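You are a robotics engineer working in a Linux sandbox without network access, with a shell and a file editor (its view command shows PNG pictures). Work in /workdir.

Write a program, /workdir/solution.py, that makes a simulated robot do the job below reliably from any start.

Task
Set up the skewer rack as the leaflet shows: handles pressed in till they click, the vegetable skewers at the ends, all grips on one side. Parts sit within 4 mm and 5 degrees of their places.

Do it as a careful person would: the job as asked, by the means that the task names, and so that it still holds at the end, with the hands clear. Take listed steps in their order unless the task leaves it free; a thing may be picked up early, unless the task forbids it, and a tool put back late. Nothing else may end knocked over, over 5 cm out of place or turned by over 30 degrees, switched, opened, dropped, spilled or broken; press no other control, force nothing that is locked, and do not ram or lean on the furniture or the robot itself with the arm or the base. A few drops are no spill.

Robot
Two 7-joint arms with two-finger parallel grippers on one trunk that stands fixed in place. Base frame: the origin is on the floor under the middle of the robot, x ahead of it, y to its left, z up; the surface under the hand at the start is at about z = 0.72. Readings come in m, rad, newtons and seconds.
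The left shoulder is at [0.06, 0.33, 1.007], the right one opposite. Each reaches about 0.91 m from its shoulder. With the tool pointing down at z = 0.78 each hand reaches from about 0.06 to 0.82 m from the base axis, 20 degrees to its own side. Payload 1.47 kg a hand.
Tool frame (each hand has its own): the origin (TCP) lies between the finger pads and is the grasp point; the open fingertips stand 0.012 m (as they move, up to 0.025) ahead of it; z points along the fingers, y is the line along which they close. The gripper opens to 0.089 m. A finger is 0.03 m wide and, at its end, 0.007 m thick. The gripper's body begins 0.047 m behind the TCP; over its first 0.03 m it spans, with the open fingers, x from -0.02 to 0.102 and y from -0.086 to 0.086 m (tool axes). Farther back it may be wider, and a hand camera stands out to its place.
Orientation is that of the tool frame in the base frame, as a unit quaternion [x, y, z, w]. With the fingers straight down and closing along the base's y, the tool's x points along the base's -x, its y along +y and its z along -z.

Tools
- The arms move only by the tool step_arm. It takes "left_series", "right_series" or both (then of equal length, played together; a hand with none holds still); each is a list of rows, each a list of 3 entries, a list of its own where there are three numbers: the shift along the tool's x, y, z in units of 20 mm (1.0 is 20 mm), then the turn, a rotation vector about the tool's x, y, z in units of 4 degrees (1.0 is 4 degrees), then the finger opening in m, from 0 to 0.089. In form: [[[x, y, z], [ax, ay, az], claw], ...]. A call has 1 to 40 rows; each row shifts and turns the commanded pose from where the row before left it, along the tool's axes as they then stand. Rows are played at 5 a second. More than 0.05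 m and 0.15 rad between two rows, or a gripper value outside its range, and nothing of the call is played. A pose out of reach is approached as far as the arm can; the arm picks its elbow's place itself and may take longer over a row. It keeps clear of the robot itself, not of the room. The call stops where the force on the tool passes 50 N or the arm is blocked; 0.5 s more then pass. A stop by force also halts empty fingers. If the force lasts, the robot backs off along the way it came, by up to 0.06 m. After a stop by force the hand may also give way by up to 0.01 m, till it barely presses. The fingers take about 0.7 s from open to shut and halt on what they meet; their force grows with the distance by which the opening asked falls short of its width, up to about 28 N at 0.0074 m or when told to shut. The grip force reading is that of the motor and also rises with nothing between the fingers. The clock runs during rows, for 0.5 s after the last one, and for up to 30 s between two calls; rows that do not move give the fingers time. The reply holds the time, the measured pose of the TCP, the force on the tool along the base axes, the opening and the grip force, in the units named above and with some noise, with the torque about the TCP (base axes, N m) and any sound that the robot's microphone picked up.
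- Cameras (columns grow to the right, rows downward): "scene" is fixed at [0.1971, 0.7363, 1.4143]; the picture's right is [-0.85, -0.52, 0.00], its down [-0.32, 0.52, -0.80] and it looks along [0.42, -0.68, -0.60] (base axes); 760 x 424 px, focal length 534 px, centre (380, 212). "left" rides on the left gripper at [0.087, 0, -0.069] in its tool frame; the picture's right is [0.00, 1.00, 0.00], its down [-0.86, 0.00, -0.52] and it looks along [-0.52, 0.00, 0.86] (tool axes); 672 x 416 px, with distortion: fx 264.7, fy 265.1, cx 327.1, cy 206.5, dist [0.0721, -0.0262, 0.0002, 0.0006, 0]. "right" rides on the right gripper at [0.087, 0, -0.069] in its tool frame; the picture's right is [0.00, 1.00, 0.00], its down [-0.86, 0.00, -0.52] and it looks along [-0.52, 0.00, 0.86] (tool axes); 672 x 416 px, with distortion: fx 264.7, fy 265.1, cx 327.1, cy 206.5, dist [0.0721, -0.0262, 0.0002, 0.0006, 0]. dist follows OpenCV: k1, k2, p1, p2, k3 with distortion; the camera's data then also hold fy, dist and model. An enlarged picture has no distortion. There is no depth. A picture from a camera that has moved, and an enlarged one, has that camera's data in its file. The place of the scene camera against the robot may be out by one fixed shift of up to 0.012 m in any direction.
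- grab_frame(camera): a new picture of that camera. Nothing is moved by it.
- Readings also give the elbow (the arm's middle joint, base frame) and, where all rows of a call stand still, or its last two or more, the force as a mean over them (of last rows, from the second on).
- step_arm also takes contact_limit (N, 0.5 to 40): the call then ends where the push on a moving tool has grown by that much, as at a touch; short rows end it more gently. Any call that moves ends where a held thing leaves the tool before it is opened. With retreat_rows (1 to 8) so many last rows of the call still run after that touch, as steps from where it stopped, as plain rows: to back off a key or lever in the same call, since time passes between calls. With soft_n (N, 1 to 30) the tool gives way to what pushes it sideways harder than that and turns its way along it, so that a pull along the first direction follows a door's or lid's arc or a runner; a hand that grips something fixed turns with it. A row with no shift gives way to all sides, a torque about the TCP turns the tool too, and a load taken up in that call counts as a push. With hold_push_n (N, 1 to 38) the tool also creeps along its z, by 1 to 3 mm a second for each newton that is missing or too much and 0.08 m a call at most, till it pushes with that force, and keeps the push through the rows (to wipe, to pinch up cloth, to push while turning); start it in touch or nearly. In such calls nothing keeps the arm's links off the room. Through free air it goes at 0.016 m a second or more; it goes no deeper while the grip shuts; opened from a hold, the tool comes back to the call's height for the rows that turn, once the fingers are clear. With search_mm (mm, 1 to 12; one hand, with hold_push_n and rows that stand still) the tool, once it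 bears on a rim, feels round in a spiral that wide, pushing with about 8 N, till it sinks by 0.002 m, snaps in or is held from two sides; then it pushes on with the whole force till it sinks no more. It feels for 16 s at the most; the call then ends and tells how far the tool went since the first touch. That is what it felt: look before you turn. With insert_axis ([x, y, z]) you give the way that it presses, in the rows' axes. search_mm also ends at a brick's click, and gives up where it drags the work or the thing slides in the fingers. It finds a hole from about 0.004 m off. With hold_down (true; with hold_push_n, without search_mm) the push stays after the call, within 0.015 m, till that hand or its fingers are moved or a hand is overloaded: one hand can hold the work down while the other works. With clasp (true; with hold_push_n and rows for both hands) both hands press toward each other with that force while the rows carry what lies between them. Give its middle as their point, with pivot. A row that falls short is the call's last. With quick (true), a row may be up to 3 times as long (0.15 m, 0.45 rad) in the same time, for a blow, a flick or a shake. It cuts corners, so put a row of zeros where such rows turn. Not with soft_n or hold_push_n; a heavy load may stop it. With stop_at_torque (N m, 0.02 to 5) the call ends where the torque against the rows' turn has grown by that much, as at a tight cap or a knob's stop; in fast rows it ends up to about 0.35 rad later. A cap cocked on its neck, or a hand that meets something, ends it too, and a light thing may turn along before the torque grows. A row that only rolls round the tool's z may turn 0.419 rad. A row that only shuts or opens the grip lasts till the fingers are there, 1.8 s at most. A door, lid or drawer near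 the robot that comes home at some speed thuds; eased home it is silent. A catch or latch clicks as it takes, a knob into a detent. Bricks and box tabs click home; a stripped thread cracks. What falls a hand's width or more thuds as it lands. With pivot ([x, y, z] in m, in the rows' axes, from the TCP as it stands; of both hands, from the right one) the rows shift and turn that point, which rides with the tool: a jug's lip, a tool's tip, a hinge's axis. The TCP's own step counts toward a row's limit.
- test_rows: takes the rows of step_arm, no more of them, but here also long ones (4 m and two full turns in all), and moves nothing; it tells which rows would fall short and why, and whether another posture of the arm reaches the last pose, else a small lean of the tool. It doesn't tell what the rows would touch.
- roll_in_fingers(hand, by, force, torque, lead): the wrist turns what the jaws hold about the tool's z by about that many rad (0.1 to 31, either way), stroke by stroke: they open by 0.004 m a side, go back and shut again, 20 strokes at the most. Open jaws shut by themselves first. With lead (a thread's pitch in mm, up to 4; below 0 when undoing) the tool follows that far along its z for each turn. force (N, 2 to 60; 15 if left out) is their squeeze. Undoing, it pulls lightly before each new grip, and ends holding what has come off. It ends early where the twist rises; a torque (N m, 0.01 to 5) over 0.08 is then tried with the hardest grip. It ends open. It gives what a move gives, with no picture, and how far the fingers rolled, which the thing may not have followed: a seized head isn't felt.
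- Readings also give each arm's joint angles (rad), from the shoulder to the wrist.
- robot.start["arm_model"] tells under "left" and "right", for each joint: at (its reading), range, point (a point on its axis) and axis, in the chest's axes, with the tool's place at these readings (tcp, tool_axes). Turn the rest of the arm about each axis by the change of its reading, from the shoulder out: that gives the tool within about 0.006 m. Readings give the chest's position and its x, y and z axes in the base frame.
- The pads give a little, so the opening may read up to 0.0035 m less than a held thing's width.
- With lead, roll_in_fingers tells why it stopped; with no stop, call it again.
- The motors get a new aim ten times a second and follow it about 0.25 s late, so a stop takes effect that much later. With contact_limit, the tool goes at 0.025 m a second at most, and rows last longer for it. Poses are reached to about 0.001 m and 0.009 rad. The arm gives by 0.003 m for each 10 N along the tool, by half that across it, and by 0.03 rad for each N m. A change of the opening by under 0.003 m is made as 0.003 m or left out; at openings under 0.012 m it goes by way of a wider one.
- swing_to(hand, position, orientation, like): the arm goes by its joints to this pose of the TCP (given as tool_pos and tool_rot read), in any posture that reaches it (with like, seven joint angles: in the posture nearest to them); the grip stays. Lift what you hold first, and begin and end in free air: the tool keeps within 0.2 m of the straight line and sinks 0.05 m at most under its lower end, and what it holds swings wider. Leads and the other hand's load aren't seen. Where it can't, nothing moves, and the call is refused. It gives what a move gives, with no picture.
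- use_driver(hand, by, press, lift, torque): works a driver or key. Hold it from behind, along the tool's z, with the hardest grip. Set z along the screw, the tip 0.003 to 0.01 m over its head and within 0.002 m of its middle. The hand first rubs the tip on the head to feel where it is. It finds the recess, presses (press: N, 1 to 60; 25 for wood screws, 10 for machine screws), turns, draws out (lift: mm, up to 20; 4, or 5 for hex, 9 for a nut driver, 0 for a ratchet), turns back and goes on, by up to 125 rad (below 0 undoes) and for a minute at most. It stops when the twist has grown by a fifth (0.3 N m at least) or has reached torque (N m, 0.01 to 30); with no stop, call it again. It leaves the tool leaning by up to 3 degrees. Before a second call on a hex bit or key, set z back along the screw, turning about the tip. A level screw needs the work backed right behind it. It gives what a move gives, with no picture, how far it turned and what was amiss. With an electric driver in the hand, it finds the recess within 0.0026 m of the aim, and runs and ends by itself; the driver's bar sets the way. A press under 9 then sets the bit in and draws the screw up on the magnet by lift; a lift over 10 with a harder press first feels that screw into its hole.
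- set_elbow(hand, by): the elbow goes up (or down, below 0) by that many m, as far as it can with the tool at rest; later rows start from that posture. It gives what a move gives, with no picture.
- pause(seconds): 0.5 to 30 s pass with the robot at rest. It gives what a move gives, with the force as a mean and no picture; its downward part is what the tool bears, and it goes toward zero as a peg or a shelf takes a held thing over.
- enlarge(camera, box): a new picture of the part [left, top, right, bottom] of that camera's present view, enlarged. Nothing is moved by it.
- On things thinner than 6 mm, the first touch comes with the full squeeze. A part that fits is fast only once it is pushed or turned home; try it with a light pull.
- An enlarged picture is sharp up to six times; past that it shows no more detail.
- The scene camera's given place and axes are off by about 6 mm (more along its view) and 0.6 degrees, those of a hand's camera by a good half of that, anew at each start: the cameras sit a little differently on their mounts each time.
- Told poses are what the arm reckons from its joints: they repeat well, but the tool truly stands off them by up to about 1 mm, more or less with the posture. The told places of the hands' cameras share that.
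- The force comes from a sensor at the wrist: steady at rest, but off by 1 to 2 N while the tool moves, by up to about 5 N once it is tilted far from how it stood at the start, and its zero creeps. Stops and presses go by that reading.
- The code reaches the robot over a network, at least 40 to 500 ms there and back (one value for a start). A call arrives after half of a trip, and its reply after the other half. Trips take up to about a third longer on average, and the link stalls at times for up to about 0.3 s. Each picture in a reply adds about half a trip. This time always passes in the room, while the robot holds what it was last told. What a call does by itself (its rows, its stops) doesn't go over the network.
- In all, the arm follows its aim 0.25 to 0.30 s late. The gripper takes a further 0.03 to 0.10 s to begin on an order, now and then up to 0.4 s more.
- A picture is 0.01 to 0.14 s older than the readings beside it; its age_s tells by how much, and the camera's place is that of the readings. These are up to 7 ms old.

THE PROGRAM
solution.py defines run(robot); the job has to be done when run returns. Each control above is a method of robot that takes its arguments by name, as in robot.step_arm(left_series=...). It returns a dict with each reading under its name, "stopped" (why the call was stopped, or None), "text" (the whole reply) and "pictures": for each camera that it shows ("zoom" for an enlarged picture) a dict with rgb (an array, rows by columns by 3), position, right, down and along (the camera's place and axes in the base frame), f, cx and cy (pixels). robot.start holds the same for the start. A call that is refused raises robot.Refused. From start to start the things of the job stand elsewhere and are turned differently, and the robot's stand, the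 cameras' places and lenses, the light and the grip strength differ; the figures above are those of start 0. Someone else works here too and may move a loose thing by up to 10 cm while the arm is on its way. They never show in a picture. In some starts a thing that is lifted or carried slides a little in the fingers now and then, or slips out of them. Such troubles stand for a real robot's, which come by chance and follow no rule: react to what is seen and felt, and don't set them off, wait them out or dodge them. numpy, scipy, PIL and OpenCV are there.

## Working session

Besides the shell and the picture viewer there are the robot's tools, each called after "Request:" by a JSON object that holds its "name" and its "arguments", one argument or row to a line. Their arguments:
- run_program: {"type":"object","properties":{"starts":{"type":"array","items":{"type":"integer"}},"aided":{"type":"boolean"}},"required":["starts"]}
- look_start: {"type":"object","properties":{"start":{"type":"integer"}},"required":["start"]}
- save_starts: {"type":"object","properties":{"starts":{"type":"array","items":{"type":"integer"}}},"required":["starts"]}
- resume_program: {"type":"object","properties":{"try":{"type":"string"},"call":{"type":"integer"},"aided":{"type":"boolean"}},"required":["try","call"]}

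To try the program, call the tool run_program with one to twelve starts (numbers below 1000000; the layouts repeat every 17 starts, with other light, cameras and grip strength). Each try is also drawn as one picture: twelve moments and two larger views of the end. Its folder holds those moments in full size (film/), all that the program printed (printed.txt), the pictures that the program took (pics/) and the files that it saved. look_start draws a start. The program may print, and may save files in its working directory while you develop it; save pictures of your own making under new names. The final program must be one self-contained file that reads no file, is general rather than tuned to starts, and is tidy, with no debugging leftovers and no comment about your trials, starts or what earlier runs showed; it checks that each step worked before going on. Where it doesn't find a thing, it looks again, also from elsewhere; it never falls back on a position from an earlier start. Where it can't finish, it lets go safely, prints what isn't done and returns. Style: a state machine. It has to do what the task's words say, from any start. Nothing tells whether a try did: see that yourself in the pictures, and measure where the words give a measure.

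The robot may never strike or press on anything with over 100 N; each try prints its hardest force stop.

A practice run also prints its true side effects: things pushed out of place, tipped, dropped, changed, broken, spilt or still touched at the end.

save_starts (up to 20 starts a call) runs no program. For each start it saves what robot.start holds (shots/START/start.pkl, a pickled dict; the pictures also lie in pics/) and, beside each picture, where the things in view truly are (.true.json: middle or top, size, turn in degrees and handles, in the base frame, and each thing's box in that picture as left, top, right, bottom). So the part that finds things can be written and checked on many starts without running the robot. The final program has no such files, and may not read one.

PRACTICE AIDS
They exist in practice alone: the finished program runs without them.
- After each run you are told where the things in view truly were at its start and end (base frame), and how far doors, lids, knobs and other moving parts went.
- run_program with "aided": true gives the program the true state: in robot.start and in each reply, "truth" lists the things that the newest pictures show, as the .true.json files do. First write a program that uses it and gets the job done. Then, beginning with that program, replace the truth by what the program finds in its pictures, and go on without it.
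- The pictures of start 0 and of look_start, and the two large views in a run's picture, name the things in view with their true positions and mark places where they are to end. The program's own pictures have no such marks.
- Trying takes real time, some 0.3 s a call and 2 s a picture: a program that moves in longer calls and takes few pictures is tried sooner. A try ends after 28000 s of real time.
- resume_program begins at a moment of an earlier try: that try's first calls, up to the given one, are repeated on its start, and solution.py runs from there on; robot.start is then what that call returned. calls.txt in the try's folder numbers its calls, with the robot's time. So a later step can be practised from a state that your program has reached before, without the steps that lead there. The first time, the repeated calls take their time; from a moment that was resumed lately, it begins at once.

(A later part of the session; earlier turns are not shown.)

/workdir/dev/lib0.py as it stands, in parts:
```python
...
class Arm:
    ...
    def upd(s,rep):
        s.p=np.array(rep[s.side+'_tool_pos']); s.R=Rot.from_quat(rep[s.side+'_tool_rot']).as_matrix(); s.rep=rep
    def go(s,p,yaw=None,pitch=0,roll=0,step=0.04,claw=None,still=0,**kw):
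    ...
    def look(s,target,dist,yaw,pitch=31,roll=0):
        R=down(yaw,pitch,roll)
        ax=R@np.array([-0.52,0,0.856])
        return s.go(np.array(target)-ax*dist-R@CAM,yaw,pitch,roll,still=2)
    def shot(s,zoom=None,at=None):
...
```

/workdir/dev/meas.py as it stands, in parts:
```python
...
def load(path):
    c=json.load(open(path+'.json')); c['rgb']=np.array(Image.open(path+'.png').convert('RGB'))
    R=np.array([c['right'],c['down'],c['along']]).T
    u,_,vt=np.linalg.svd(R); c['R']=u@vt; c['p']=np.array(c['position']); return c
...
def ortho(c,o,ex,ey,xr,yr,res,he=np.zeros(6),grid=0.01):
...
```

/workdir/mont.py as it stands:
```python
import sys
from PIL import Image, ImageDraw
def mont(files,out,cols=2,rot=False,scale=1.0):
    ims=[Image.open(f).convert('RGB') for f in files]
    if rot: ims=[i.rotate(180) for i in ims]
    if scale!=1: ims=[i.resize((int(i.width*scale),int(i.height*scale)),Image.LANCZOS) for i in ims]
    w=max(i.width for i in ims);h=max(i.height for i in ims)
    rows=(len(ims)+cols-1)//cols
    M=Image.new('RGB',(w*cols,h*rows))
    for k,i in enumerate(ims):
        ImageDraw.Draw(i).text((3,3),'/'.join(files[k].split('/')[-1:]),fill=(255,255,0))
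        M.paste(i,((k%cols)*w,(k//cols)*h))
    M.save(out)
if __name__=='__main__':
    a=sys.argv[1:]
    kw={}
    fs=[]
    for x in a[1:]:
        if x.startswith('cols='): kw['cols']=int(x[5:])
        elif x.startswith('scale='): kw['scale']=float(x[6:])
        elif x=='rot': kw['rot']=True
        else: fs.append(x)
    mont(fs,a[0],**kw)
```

View /workdir/v/a.png

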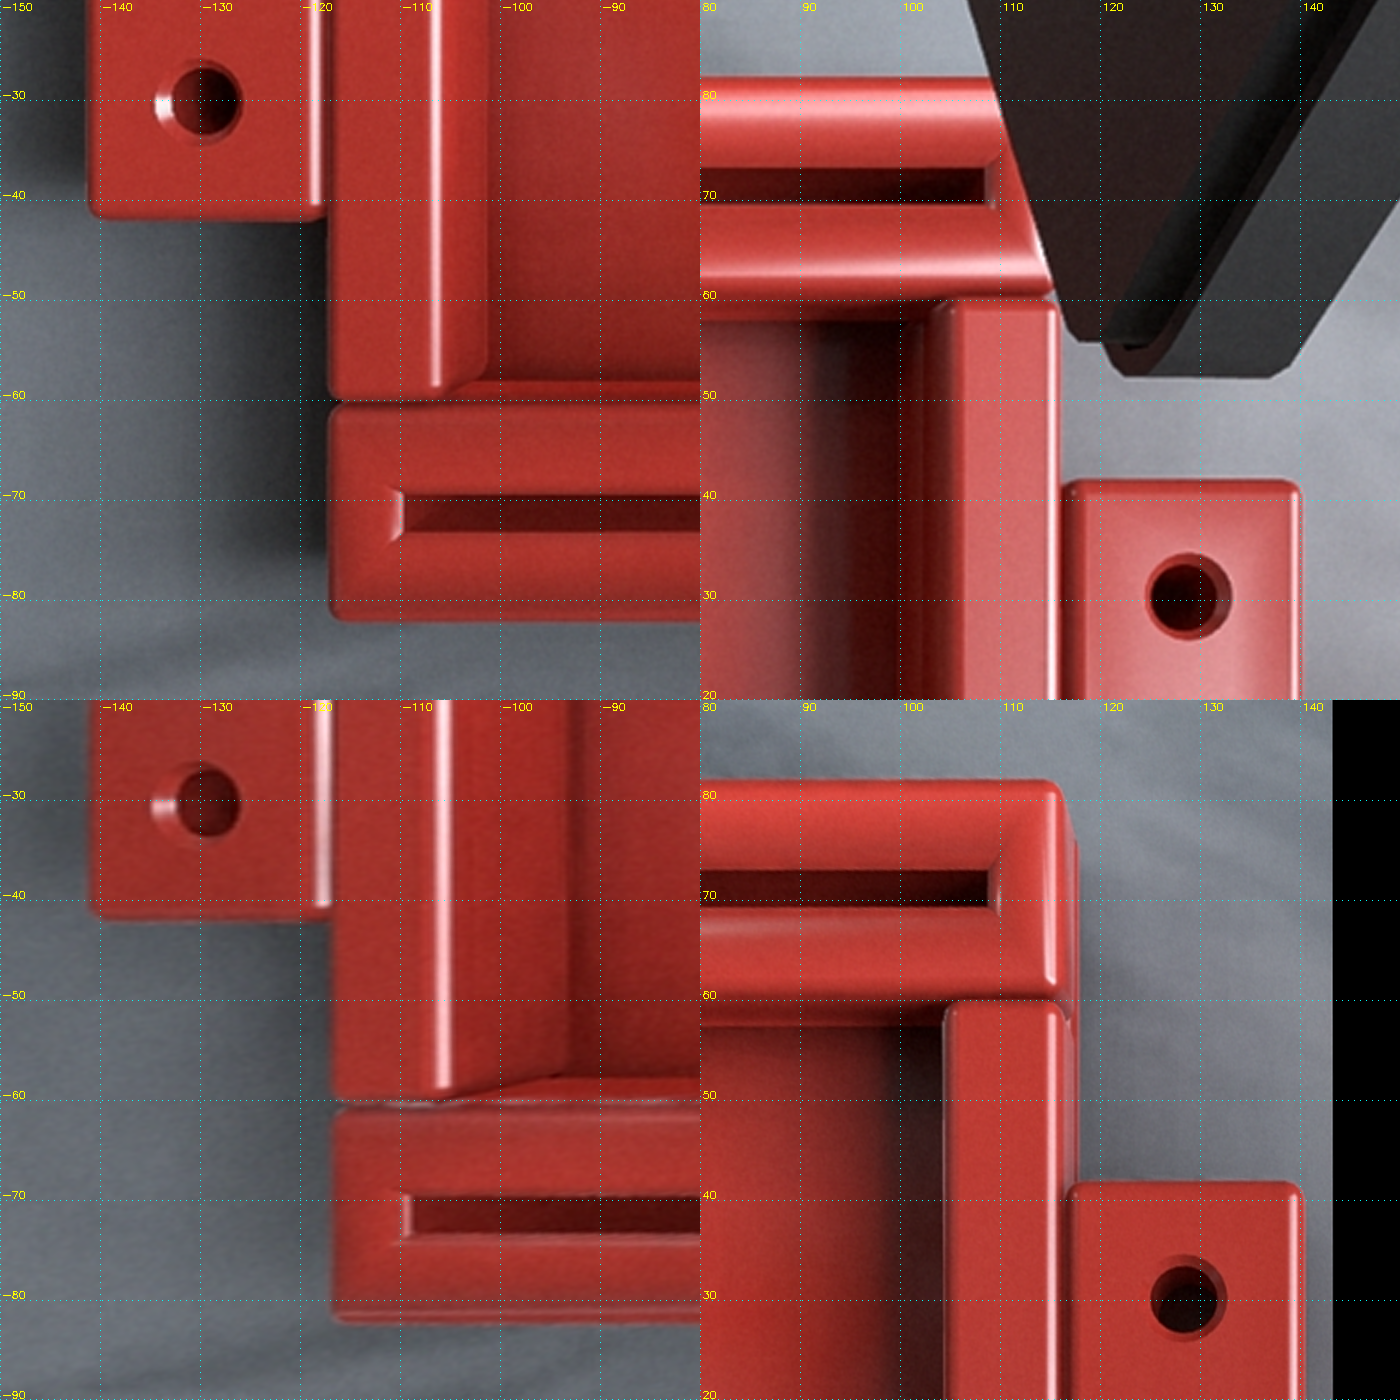

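```bash
cd /workdir/dev; cat > m2.py <<'E'
from meas import *
P='../runs/003_start10/pics/'
he=np.load('he10.npy')[:6]; he[2]+=0.001
a=np.radians(-84.2); ex=np.array([np.cos(a),np.sin(a),0]); ey=np.array([-np.sin(a),np.cos(a),0]); ez=np.array([0,0,1.])
H=np.array([0.593+0.0012,0.273,0.72])
t=ortho(load(P+'040_zoom'),H+0.02*ez,ex,ey,(-0.13,0.13),(-0.09,0.09),0.0002,he)
h=ortho(load(P+'059_zoom'),H-0.056*ey,ex,ez,(0.0,0.13),(0.0,0.1),0.0002,he)
r=ortho(load(P+'046_zoom'),H+0.002*ey+0.0015*ey,ex,ez,(0.0,0.13),(0.0,0.1),0.0002,he)
Image.fromarray(np.vstack([t[:,:1300],np.hstack([h[:500,:650],r[:500,:650]])])).save('../v/a.png')
a=np.radians(-91+90); ex=np.array([np.cos(a),np.sin(a),0]); ey=np.array([-np.sin(a),np.cos(a),0])
S=np.array([0.625,-0.213,0.737])
t=ortho(load(P+'112_zoom'),S,ex,ey,(-0.14,0.14),(-0.03,0.12),0.0002)
u=ortho(load(P+'113_zoom'),S,ex,ey,(-0.14,0.0),(-0.03,0.06),0.0002)
w=ortho(load(P+'114_zoom'),S,ex,ey,(0,0.14),(-0.03,0.06),0.0002)
Image.fromarray(np.vstack([t[:,:1400],np.hstack([u[:450,:700],w[:450,:700]])])).save('../v/b.png')
E
python3 m2.py
```

```text
(no output)
```

View /workdir/v/a.png

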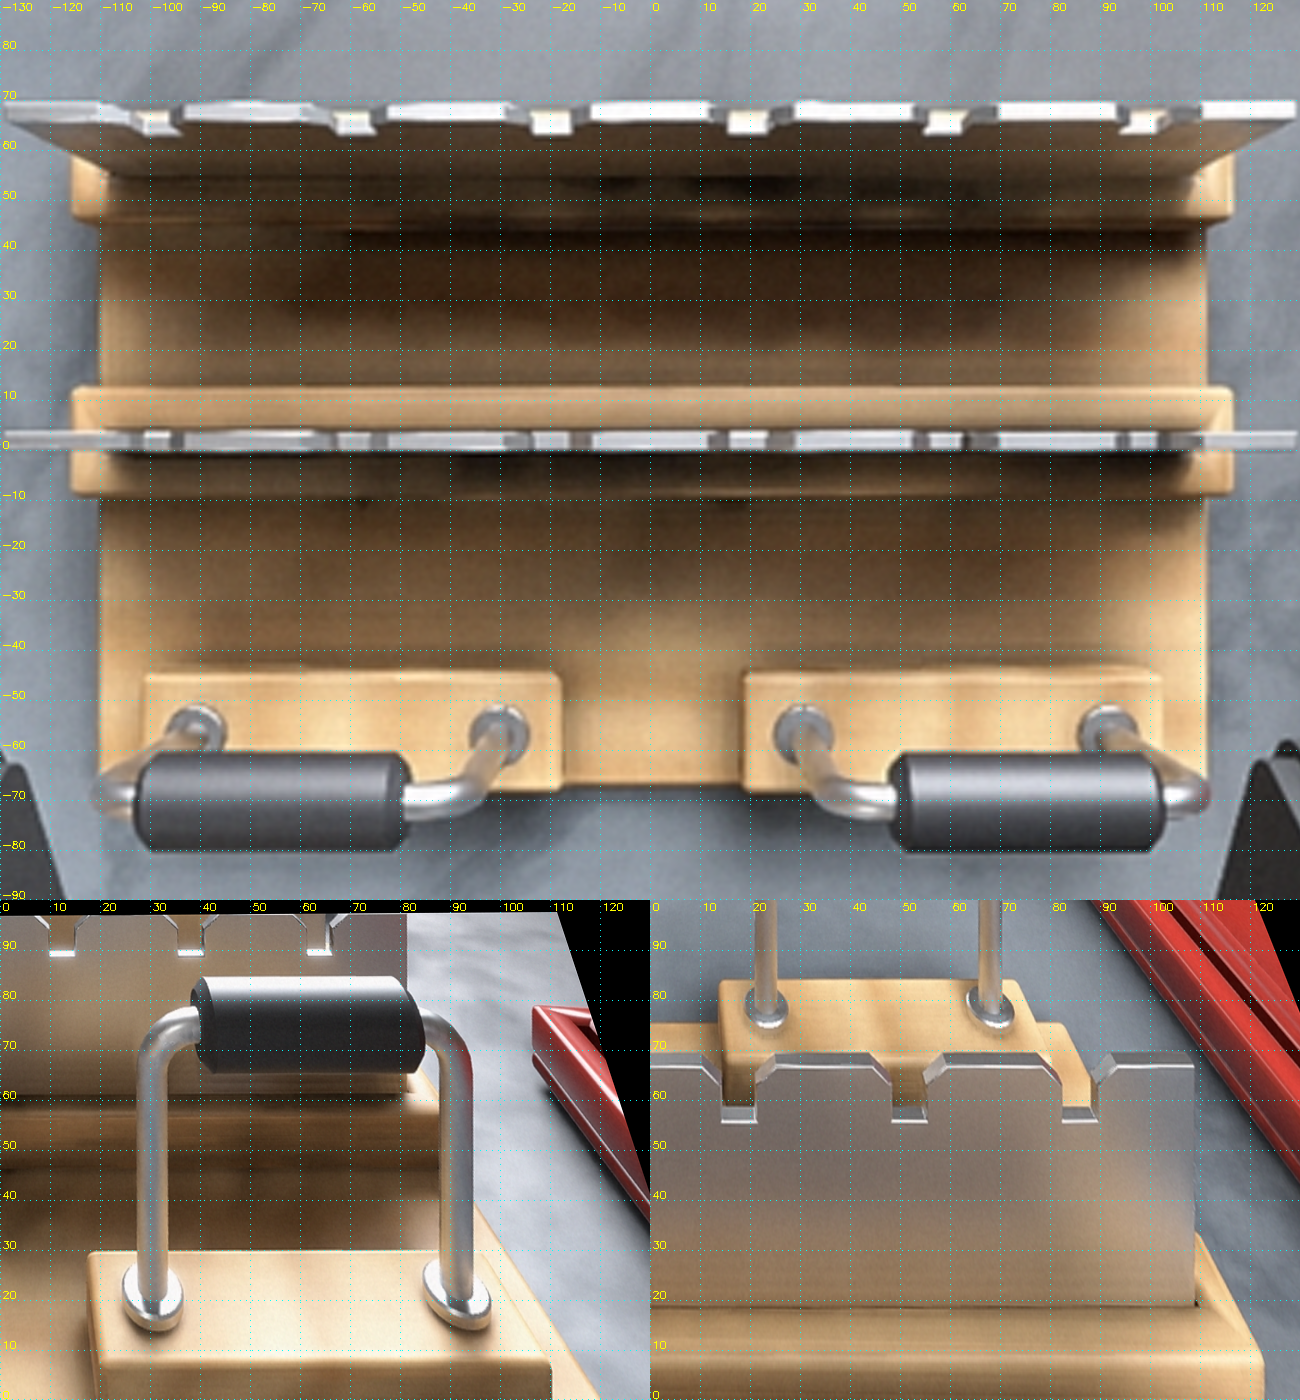

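View /workdir/v/b.png

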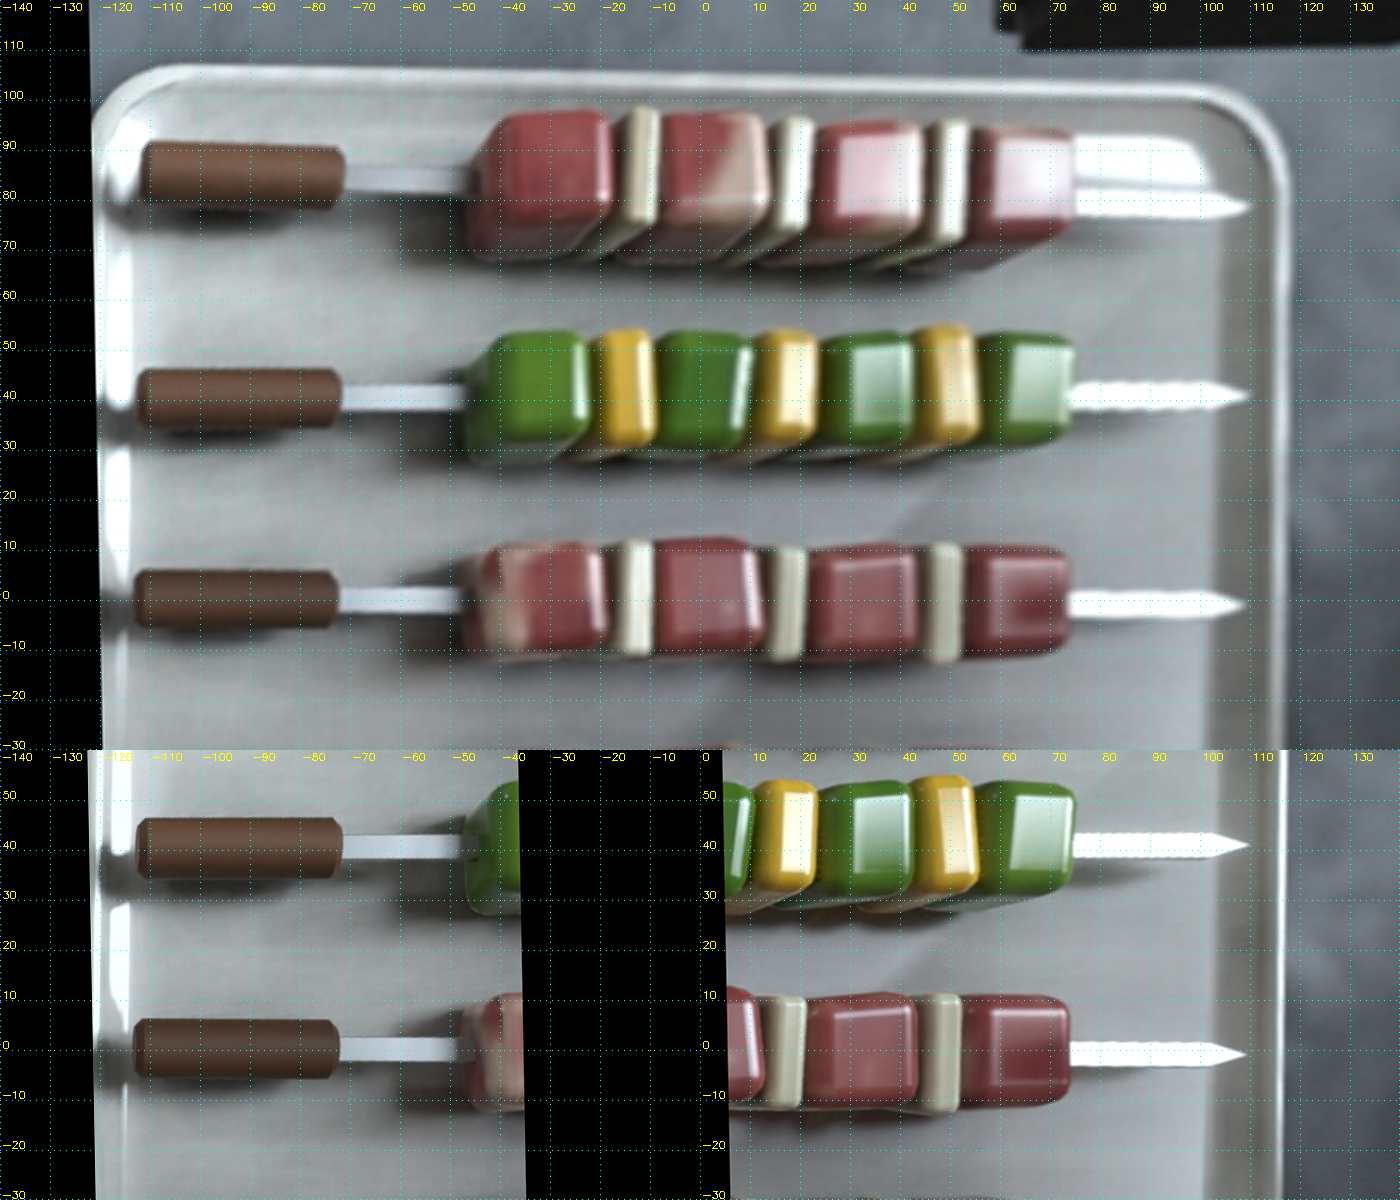

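```bash
cd /workdir; cat > dev/t.py <<'E'
def rows_print(A,rows,tag):
    rep=A.r.step_arm(**{A.side+'_series':rows}); p0=A.p.copy(); R0_=A.R.copy(); A.upd(rep)
    print(tag,np.round(R0_.T@(A.p-p0)*1000,2),np.round(np.degrees(Rot.from_matrix(R0_.T@A.R).as_rotvec()),2),np.round(A.p,4),rep['t'])
def run(robot):
    L=Arm(robot,'left'); R=Arm(robot,'right')
    R.go([0.35,-0.45,1.04],0)
    L.go([0.55,0.05,0.85],90,0)
    z=[[0,0,0],[0,0,0],0.089]
    for k in range(3): rows_print(L,[z,z],'still')
    for ax in range(3):
        for d in (0.3,0.3,0.3,-0.3,-0.3,-0.3,1,-1):
            v=[0,0,0]; v[ax]=d/20
            rows_print(L,[[v,[0,0,0],0.089],z],f'ax{ax} {d}')
    for d in (0.2,0.2,0.2,-0.2,-0.2,-0.2):
        rows_print(L,[[[0,0,0],[0,0,d/4],0.089],z],f'rz {d}')
    L.go([0.55,0.05,1.0],0,0)
    L.go([0.66,-0.05,0.88],0,-15)
    r=L.shot()
    L.shot(2)
    L.shot(3,[0.87,-0.10,0.77])
    L.go([0.55,0.15,1.0],90,0)
    Pn=np.array([0.801,0.237,0.746])
    for yaw,pitch in [(90,0),(180,31)]:
        L.look(Pn,0.25,yaw,pitch)
        L.shot(1.5); L.shot(4,Pn+[-0.058,0.09,0]); L.shot(4,Pn+[0.058,-0.09,0])
    L.go([0.5,0.05,0.95],90,0,claw=0.02)
    R.go([0.5,-0.30,0.90],0,0)
    for yaw in (90,180):
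        L.go([0.5,0.05,0.95],yaw,0,claw=0.02,still=2)
        robot.grab_frame(camera='scene')
        robot.enlarge(camera='scene',box=[280,0,580,200])
        R.shot()
E
cat dev/lib0.py dev/t.py > solution.py
```

```text
(no output)
```

Request:
{"name": "run_program", "arguments": {
  "starts": [10],
  "aided": true
}}

```text
start 10: the program ran to its end; ended at 73 s after 59 calls; force stops 0; side effects: none; picture: runs/004_start10/film.png
truly, at the start (base frame, m): skewer rack base middle [0.524, 0.035, 0.731], turned 0.0 degrees; drip pan middle [0.801, 0.237, 0.733], turned -92.0 degrees; notched rail middle [0.595, 0.273, 0.756], turned -84.0 degrees; notched rail middle [0.65, 0.278, 0.756], turned -84.0 degrees; vegetable skewer middle [0.627, -0.172, 0.737], turned -91.0 degrees; lamb skewer middle [0.628, -0.13, 0.737], turned -93.0 degrees; lamb skewer middle [0.625, -0.213, 0.737], turned -91.0 degrees; lamb skewer middle [0.621, -0.335, 0.737], turned -92.0 degrees; lamb skewer middle [0.624, -0.254, 0.737], turned -91.0 degrees; vegetable skewer middle [0.623, -0.294, 0.737], turned -92.0 degrees; rack handle middle [0.531, 0.327, 0.765], turned 6.0 degrees; rack handle middle [0.543, 0.208, 0.765], turned 6.0 degrees; skewer platter middle [0.628, -0.233, 0.725], turned -92.0 degrees; rail holder middle [0.593, 0.273, 0.73], turned -84.0 degrees
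truly, at the end (base frame, m): skewer rack base middle [0.524, 0.035, 0.731], turned 0.0 degrees; drip pan middle [0.801, 0.237, 0.733], turned -92.0 degrees; notched rail middle [0.595, 0.273, 0.756], turned -84.0 degrees; notched rail middle [0.65, 0.278, 0.756], turned -84.0 degrees; vegetable skewer middle [0.627, -0.172, 0.737], turned -91.0 degrees; lamb skewer middle [0.628, -0.13, 0.737], turned -93.0 degrees; lamb skewer middle [0.625, -0.213, 0.737], turned -91.0 degrees; lamb skewer middle [0.621, -0.335, 0.737], turned -92.0 degrees; lamb skewer middle [0.624, -0.254, 0.737], turned -91.0 degrees; vegetable skewer middle [0.623, -0.294, 0.737], turned -92.0 degrees; rack handle middle [0.531, 0.327, 0.765], turned 6.0 degrees; rack handle middle [0.543, 0.208, 0.765], turned 6.0 degrees; skewer platter middle [0.628, -0.233, 0.725], turned -92.0 degrees; rail holder middle [0.593, 0.273, 0.73], turned -84.0 degrees
08 -0.08  0.  ] [0.5502 0.0498 0.8502] 26.4
ax2 0.3 [0.  0.1 0.1] [0. 0. 0.] [0.5501 0.0498 0.8501] 27.5
ax2 0.3 [0.01 0.2  1.  ] [0. 0. 0.] [0.5499 0.0498 0.8491] 28.6
ax2 0.3 [-0.  -0.1 -0.1] [0. 0. 0.] [0.55   0.0498 0.8492] 29.7
ax2 -0.3 [0. 0. 0.] [0. 0. 0.] [0.55   0.0498 0.8492] 30.8
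ax2 -0.3 [ 0.2 -0.  -0.8] [0. 0. 0.] [0.55   0.0496 0.85  ] 31.9
ax2 -0.3 [-0.2  0.1  0.2] [0. 0. 0.] [0.5499 0.0498 0.8498] 33.0
ax2 1 [-0.1  0.   1. ] [0. 0. 0.] [0.5499 0.0499 0.8488] 34.1
ax2 -1 [ 0.1 -0.  -1. ] [0. 0. 0.] [0.5499 0.0498 0.8498] 35.2
rz 0.2 [0.  0.1 0.1] [0. 0. 0.] [0.5498 0.0498 0.8497] 36.3
rz 0.2 [0. 0. 0.] [0. 0. 0.] [0.5498 0.0498 0.8497] 37.4
rz 0.2 [0. 0. 0.] [0. 0. 0.] [0.5498 0.0498 0.8497] 38.5
rz -0.2 [0. 0. 0.] [0. 0. 0.] [0.5498 0.0498 0.8497] 39.6
rz -0.2 [0. 0. 0.] [0. 0. 0.] [0.5498 0.0498 0.8497] 40.7
rz -0.2 [0. 0. 0.] [0. 0. 0.] [0.5498 0.0498 0.8497] 41.8
go left [0.55 0.05 1.  ] [0. 0. 0.] err [0.2 1.  0.8] [ 0.46  0.   -0.34] None F [0.0, 0.0, 0.0] w 0.0889 0.1 q [0.546, 0.3, -0.038, 1.562, 0.017, 1.276, -2.628] t 45.1
go left [ 0.66 -0.05  0.88] [  0. -15.   0.] err [0.9 0.1 0.7] [-0.33  0.07  0.16] None F [-0.2, 0.0, -0.1] w 0.0889 0.0 q [0.665, 0.773, -0.094, 1.241, -0.108, 0.92, -2.48] t 47.6
go left [0.55 0.15 1.  ] [90.  0.  0.] err [-0.8  0.8 -1.3] [-0.32  0.   -0.  ] None F [-0.3, -0.3, -0.6] w 0.0889 0.1 q [0.665, 0.166, -0.34, 1.758, 0.059, 1.234, -1.264] t 51.8
go left [0.801 0.194 0.891] [90.  0.  0.] err [-48.7  -8.2  21.7] [ 0.16 -0.   -0.16] None F [-0.6, -0.1, -0.1] w 0.0889 0.0 q [0.251, 1.203, -0.29, 0.325, 0.271, 1.623, -1.408] t 54.7
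go left [0.7632 0.237  0.8924] [180.  31.   0.] err [ 0.  -1.  -1.1] [-0.42 -0.26  0.24] None F [0.0, -0.1, 0.2] w 0.0889 0.0 q [0.59, 0.656, -0.517, 1.655, 0.497, 0.4, -0.166] t 60.1
go left [0.5  0.05 0.95] [90.  0.  0.] err [ 0.8 -1.1 -1.2] [ 0.24 -0.08 -0.4 ] None F [-0.4, -0.1, -0.4] w 0.0198 0.0 q [0.754, 0.192, -0.199, 1.862, 0.038, 1.089, -1.023] t 64.4
go right [ 0.5 -0.3  0.9] [0. 0. 0.] err [ 0.3 -0.1 -0.7] [0.23 0.57 0.  ] None F [0.4, -0.3, 0.0] w 0.0889 0.0 q [-1.4, 0.744, 1.663, 2.189, -0.81, 1.197, -2.47] t 66.5
go left [0.5  0.05 0.95] [90.  0.  0.] err [-0.4  0.2 -0.6] [ 0.24 -0.08 -0.  ] None F [0.1, -0.1, -0.4] w 0.0198 0.1 q [0.752, 0.187, -0.199, 1.868, 0.038, 1.089, -1.031] t 67.8
go left [0.5  0.05 0.95] [180.   0.   0.] err [-0.4  0.  -0.7] [-0.23  0.    0.11] None F [0.1, 0.0, 0.1] w 0.0198 0.1 q [0.834, 0.192, -0.29, 1.866, 0.065, 1.091, 0.518] t 72.3
```

```bash
cd /workdir; head -36 runs/004_start10/printed.txt | cut -c1-150;  ls runs/004_start10/pics/*.png | xargs -n1 basename | tr '\n' ' '; P=runs/004_start10/pics; python3 mont.py v/a.png $(ls $P/0[3-9]*.png | head -9) cols=3 scale=0.8;  python3 mont.py v/b.png $(ls $P/0[3-9]*.png | tail -6)
```

```text
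go right [ 0.35 -0.45  1.04] [0. 0. 0.] err [-1.3  0.1 -0.2] [ 0.   -0.23  0.  ] None F [-0.3, 0.0, 0.0] w 0.0889 0.0 q [-2.152, 1.114, 2.327, 2.283, 
go left [0.55 0.05 0.85] [90.  0.  0.] err [ 0.7 -0.7  0.5] [ 0.16 -0.16  0.16] None F [0.0, 0.1, 0.2] w 0.0889 0.0 q [0.73, 0.452, -0.236, 1.801, 0.1
still [-0.5  0.9  0.4] [0.   0.   0.16] [0.5498 0.0498 0.8501] 6.6
still [-0.  -0.1  0. ] [0. 0. 0.] [0.5499 0.0498 0.8501] 7.8
still [0. 0. 0.] [0. 0. 0.] [0.5499 0.0498 0.8501] 8.9
ax0 0.3 [0. 0. 0.] [0. 0. 0.] [0.5499 0.0498 0.8501] 10.0
ax0 0.3 [0. 0. 0.] [0. 0. 0.] [0.5499 0.0498 0.8501] 11.1
ax0 0.3 [ 1.2  -0.31  0.1 ] [-0.    0.    0.08] [0.5502 0.0486 0.85  ] 12.2
ax0 -0.3 [-0.1  0.   0. ] [ 0.   -0.   -0.08] [0.5502 0.0487 0.85  ] 13.3
ax0 -0.3 [-1.   0.  -0.3] [0. 0. 0.] [0.5502 0.0497 0.8503] 14.4
ax0 -0.3 [0. 0. 0.] [0. 0. 0.] [0.5502 0.0497 0.8503] 15.5
ax0 1 [ 0.9 -0.2  0.3] [-0.    0.    0.08] [0.5504 0.0488 0.85  ] 16.6
ax0 -1 [-1.2   0.21  0.  ] [ 0.   -0.   -0.08] [0.5502 0.05   0.85  ] 17.6
ax1 0.3 [ 0.1 -0.  -0. ] [0. 0. 0.] [0.5502 0.0499 0.85  ] 18.8
ax1 0.3 [0.21 1.1  0.1 ] [-0.    0.    0.08] [0.5491 0.0497 0.8499] 19.8
ax1 0.3 [-0.  -0.1 -0.1] [ 0.   -0.   -0.08] [0.5492 0.0497 0.85  ] 20.9
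ax1 -0.3 [0. 0. 0.] [0. 0. 0.] [0.5492 0.0497 0.85  ] 22.0
ax1 -0.3 [-0.11 -1.1  -0.3 ] [0. 0. 0.] [0.5503 0.0498 0.8503] 23.1
ax1 -0.3 [ 0.   0.1 -0. ] [0. 0. 0.] [0.5502 0.0498 0.8503] 24.2
ax1 1 [0.31 1.2  0.5 ] [0. 0. 0.] [0.549  0.0495 0.8498] 25.3
ax1 -1 [-0.31 -1.2  -0.4 ] [ 0.08 -0.08  0.  ] [0.5502 0.0498 0.8502] 26.4
ax2 0.3 [0.  0.1 0.1] [0. 0. 0.] [0.5501 0.0498 0.8501] 27.5
ax2 0.3 [0.01 0.2  1.  ] [0. 0. 0.] [0.5499 0.0498 0.8491] 28.6
ax2 0.3 [-0.  -0.1 -0.1] [0. 0. 0.] [0.55   0.0498 0.8492] 29.7
ax2 -0.3 [0. 0. 0.] [0. 0. 0.] [0.55   0.0498 0.8492] 30.8
ax2 -0.3 [ 0.2 -0.  -0.8] [0. 0. 0.] [0.55   0.0496 0.85  ] 31.9
ax2 -0.3 [-0.2  0.1  0.2] [0. 0. 0.] [0.5499 0.0498 0.8498] 33.0
ax2 1 [-0.1  0.   1. ] [0. 0. 0.] [0.5499 0.0499 0.8488] 34.1
ax2 -1 [ 0.1 -0.  -1. ] [0. 0. 0.] [0.5499 0.0498 0.8498] 35.2
rz 0.2 [0.  0.1 0.1] [0. 0. 0.] [0.5498 0.0498 0.8497] 36.3
rz 0.2 [0. 0. 0.] [0. 0. 0.] [0.5498 0.0498 0.8497] 37.4
rz 0.2 [0. 0. 0.] [0. 0. 0.] [0.5498 0.0498 0.8497] 38.5
rz -0.2 [0. 0. 0.] [0. 0. 0.] [0.5498 0.0498 0.8497] 39.6
rz -0.2 [0. 0. 0.] [0. 0. 0.] [0.5498 0.0498 0.8497] 40.7
rz -0.2 [0. 0. 0.] [0. 0. 0.] [0.5498 0.0498 0.8497] 41.8
go left [0.55 0.05 1.  ] [0. 0. 0.] err [0.2 1.  0.8] [ 0.46  0.   -0.34] None F [0.0, 0.0, 0.0] w 0.0889 0.1 q [0.546, 0.3, -0.038, 1.562, 0.017, 1.2
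000_left.png 000_right.png 000_scene.png 046_left.png 047_zoom.png 048_zoom.png 052_zoom.png 053_zoom.png 054_zoom.png 057_zoom.png 058_zoom.png 059_zoom.png 064_scene.png 065_zoom.png 066_right.png 068_scene.png 069_zoom.png 070_right.png 
```

View /workdir/v/a.png

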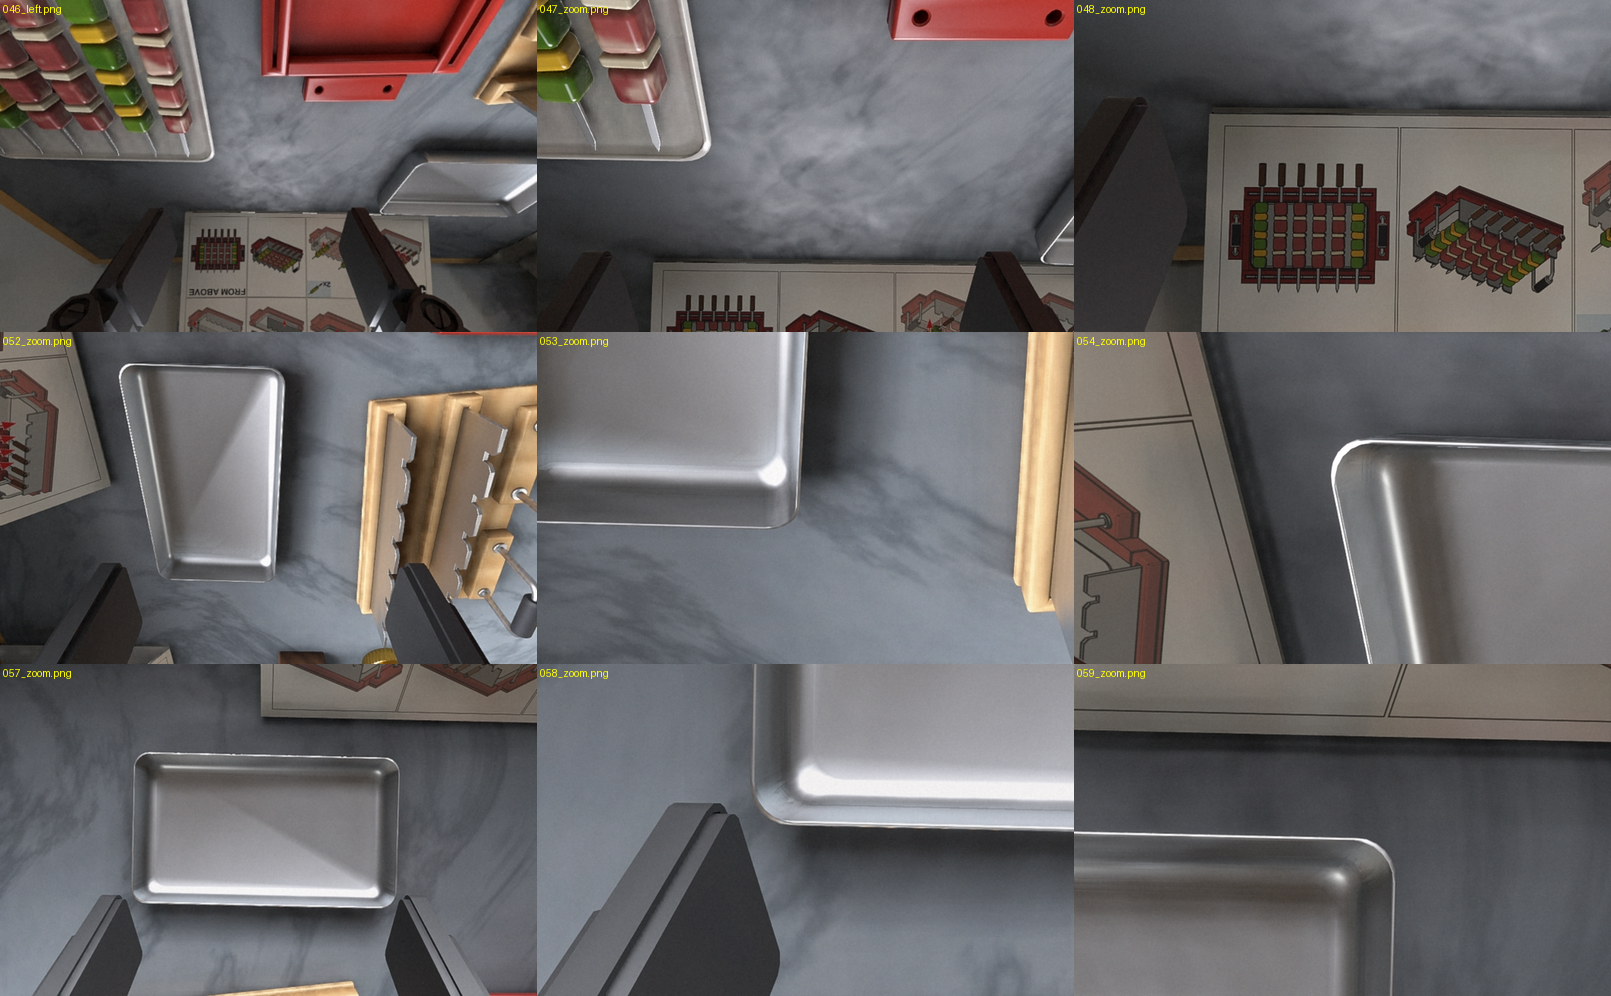

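View /workdir/v/b.png

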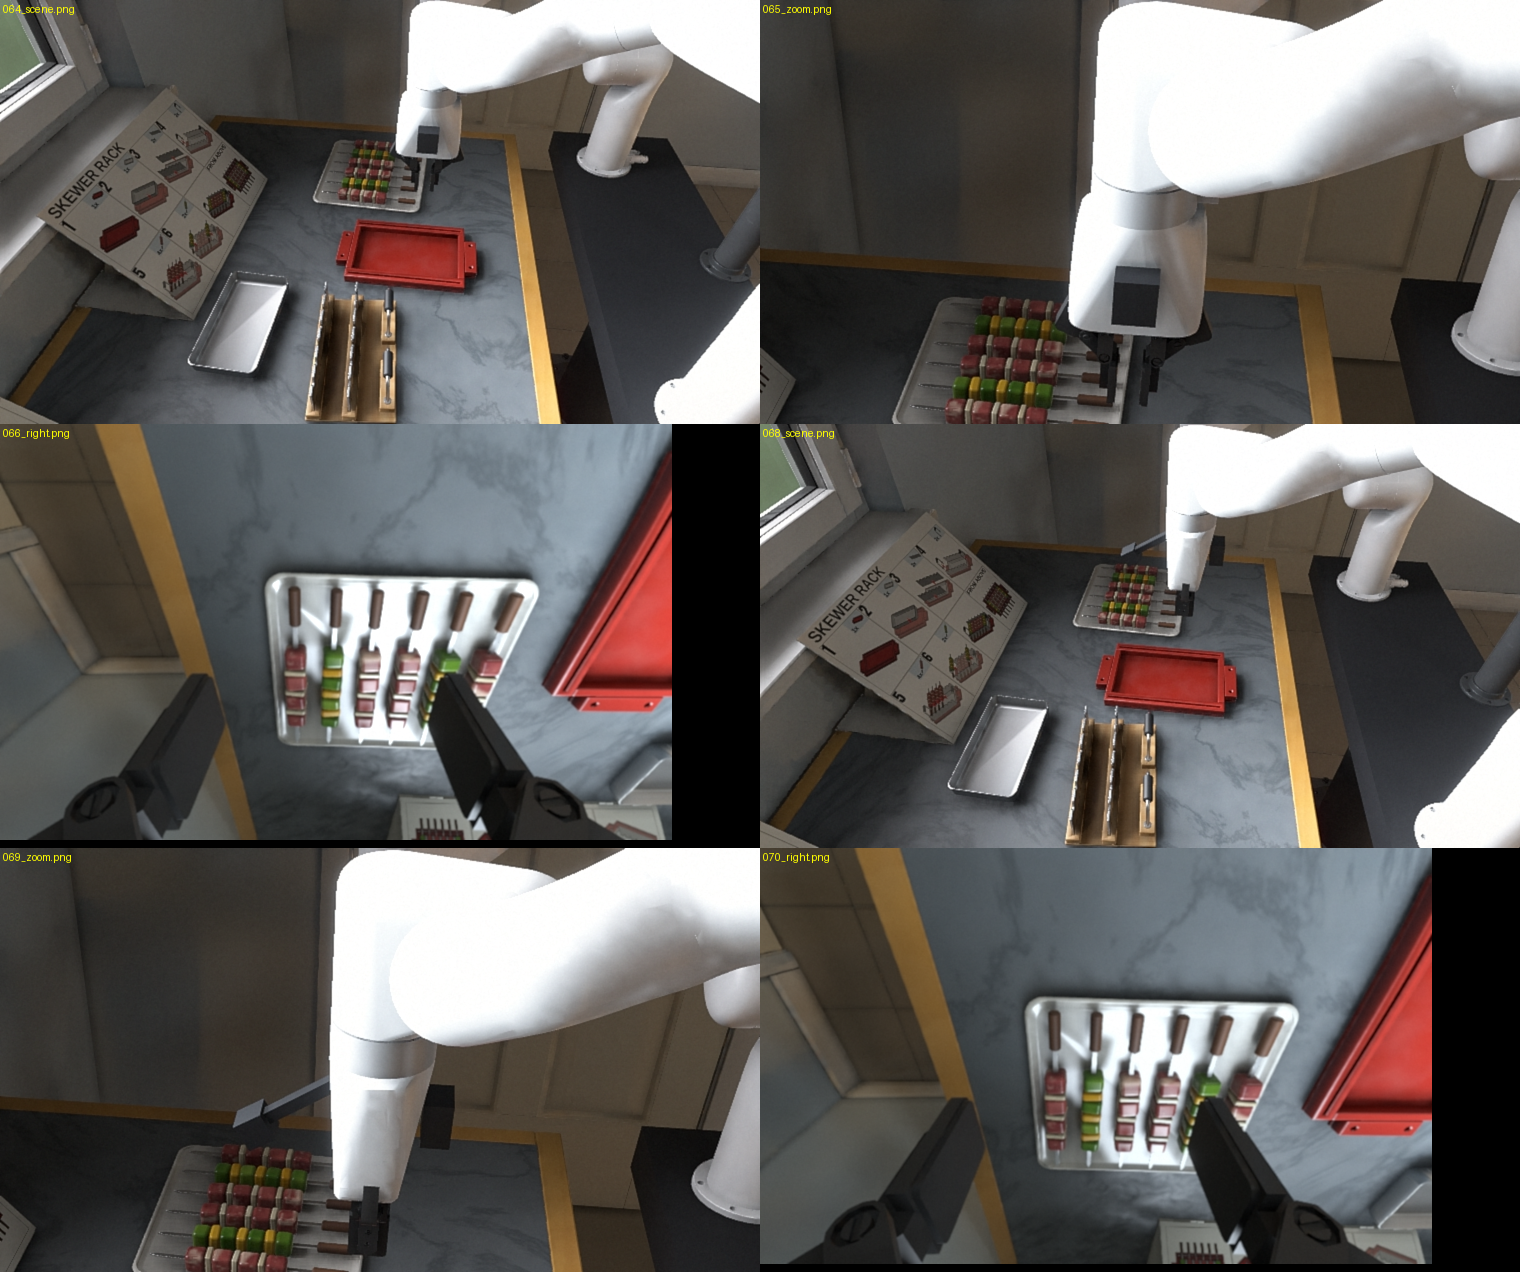

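```bash
cd /workdir/dev; cat > m3.py <<'E'
from meas import *
P='../runs/004_start10/pics/'
c=load(P+'048_zoom')
s=np.sqrt(0.5)
for x0 in (0.87,):
    im=ortho(c,[x0,-0.1,0.72],[0,-1,0],[s,0,s],(-0.08,0.08),(0.0,0.14),0.00014,grid=0)
    im=np.clip(im.astype(float)*2.2,0,255).astype(np.uint8)
    Image.fromarray(im).save('../v/a.png')
E
python3 m3.py
```

```text
(no output)
```

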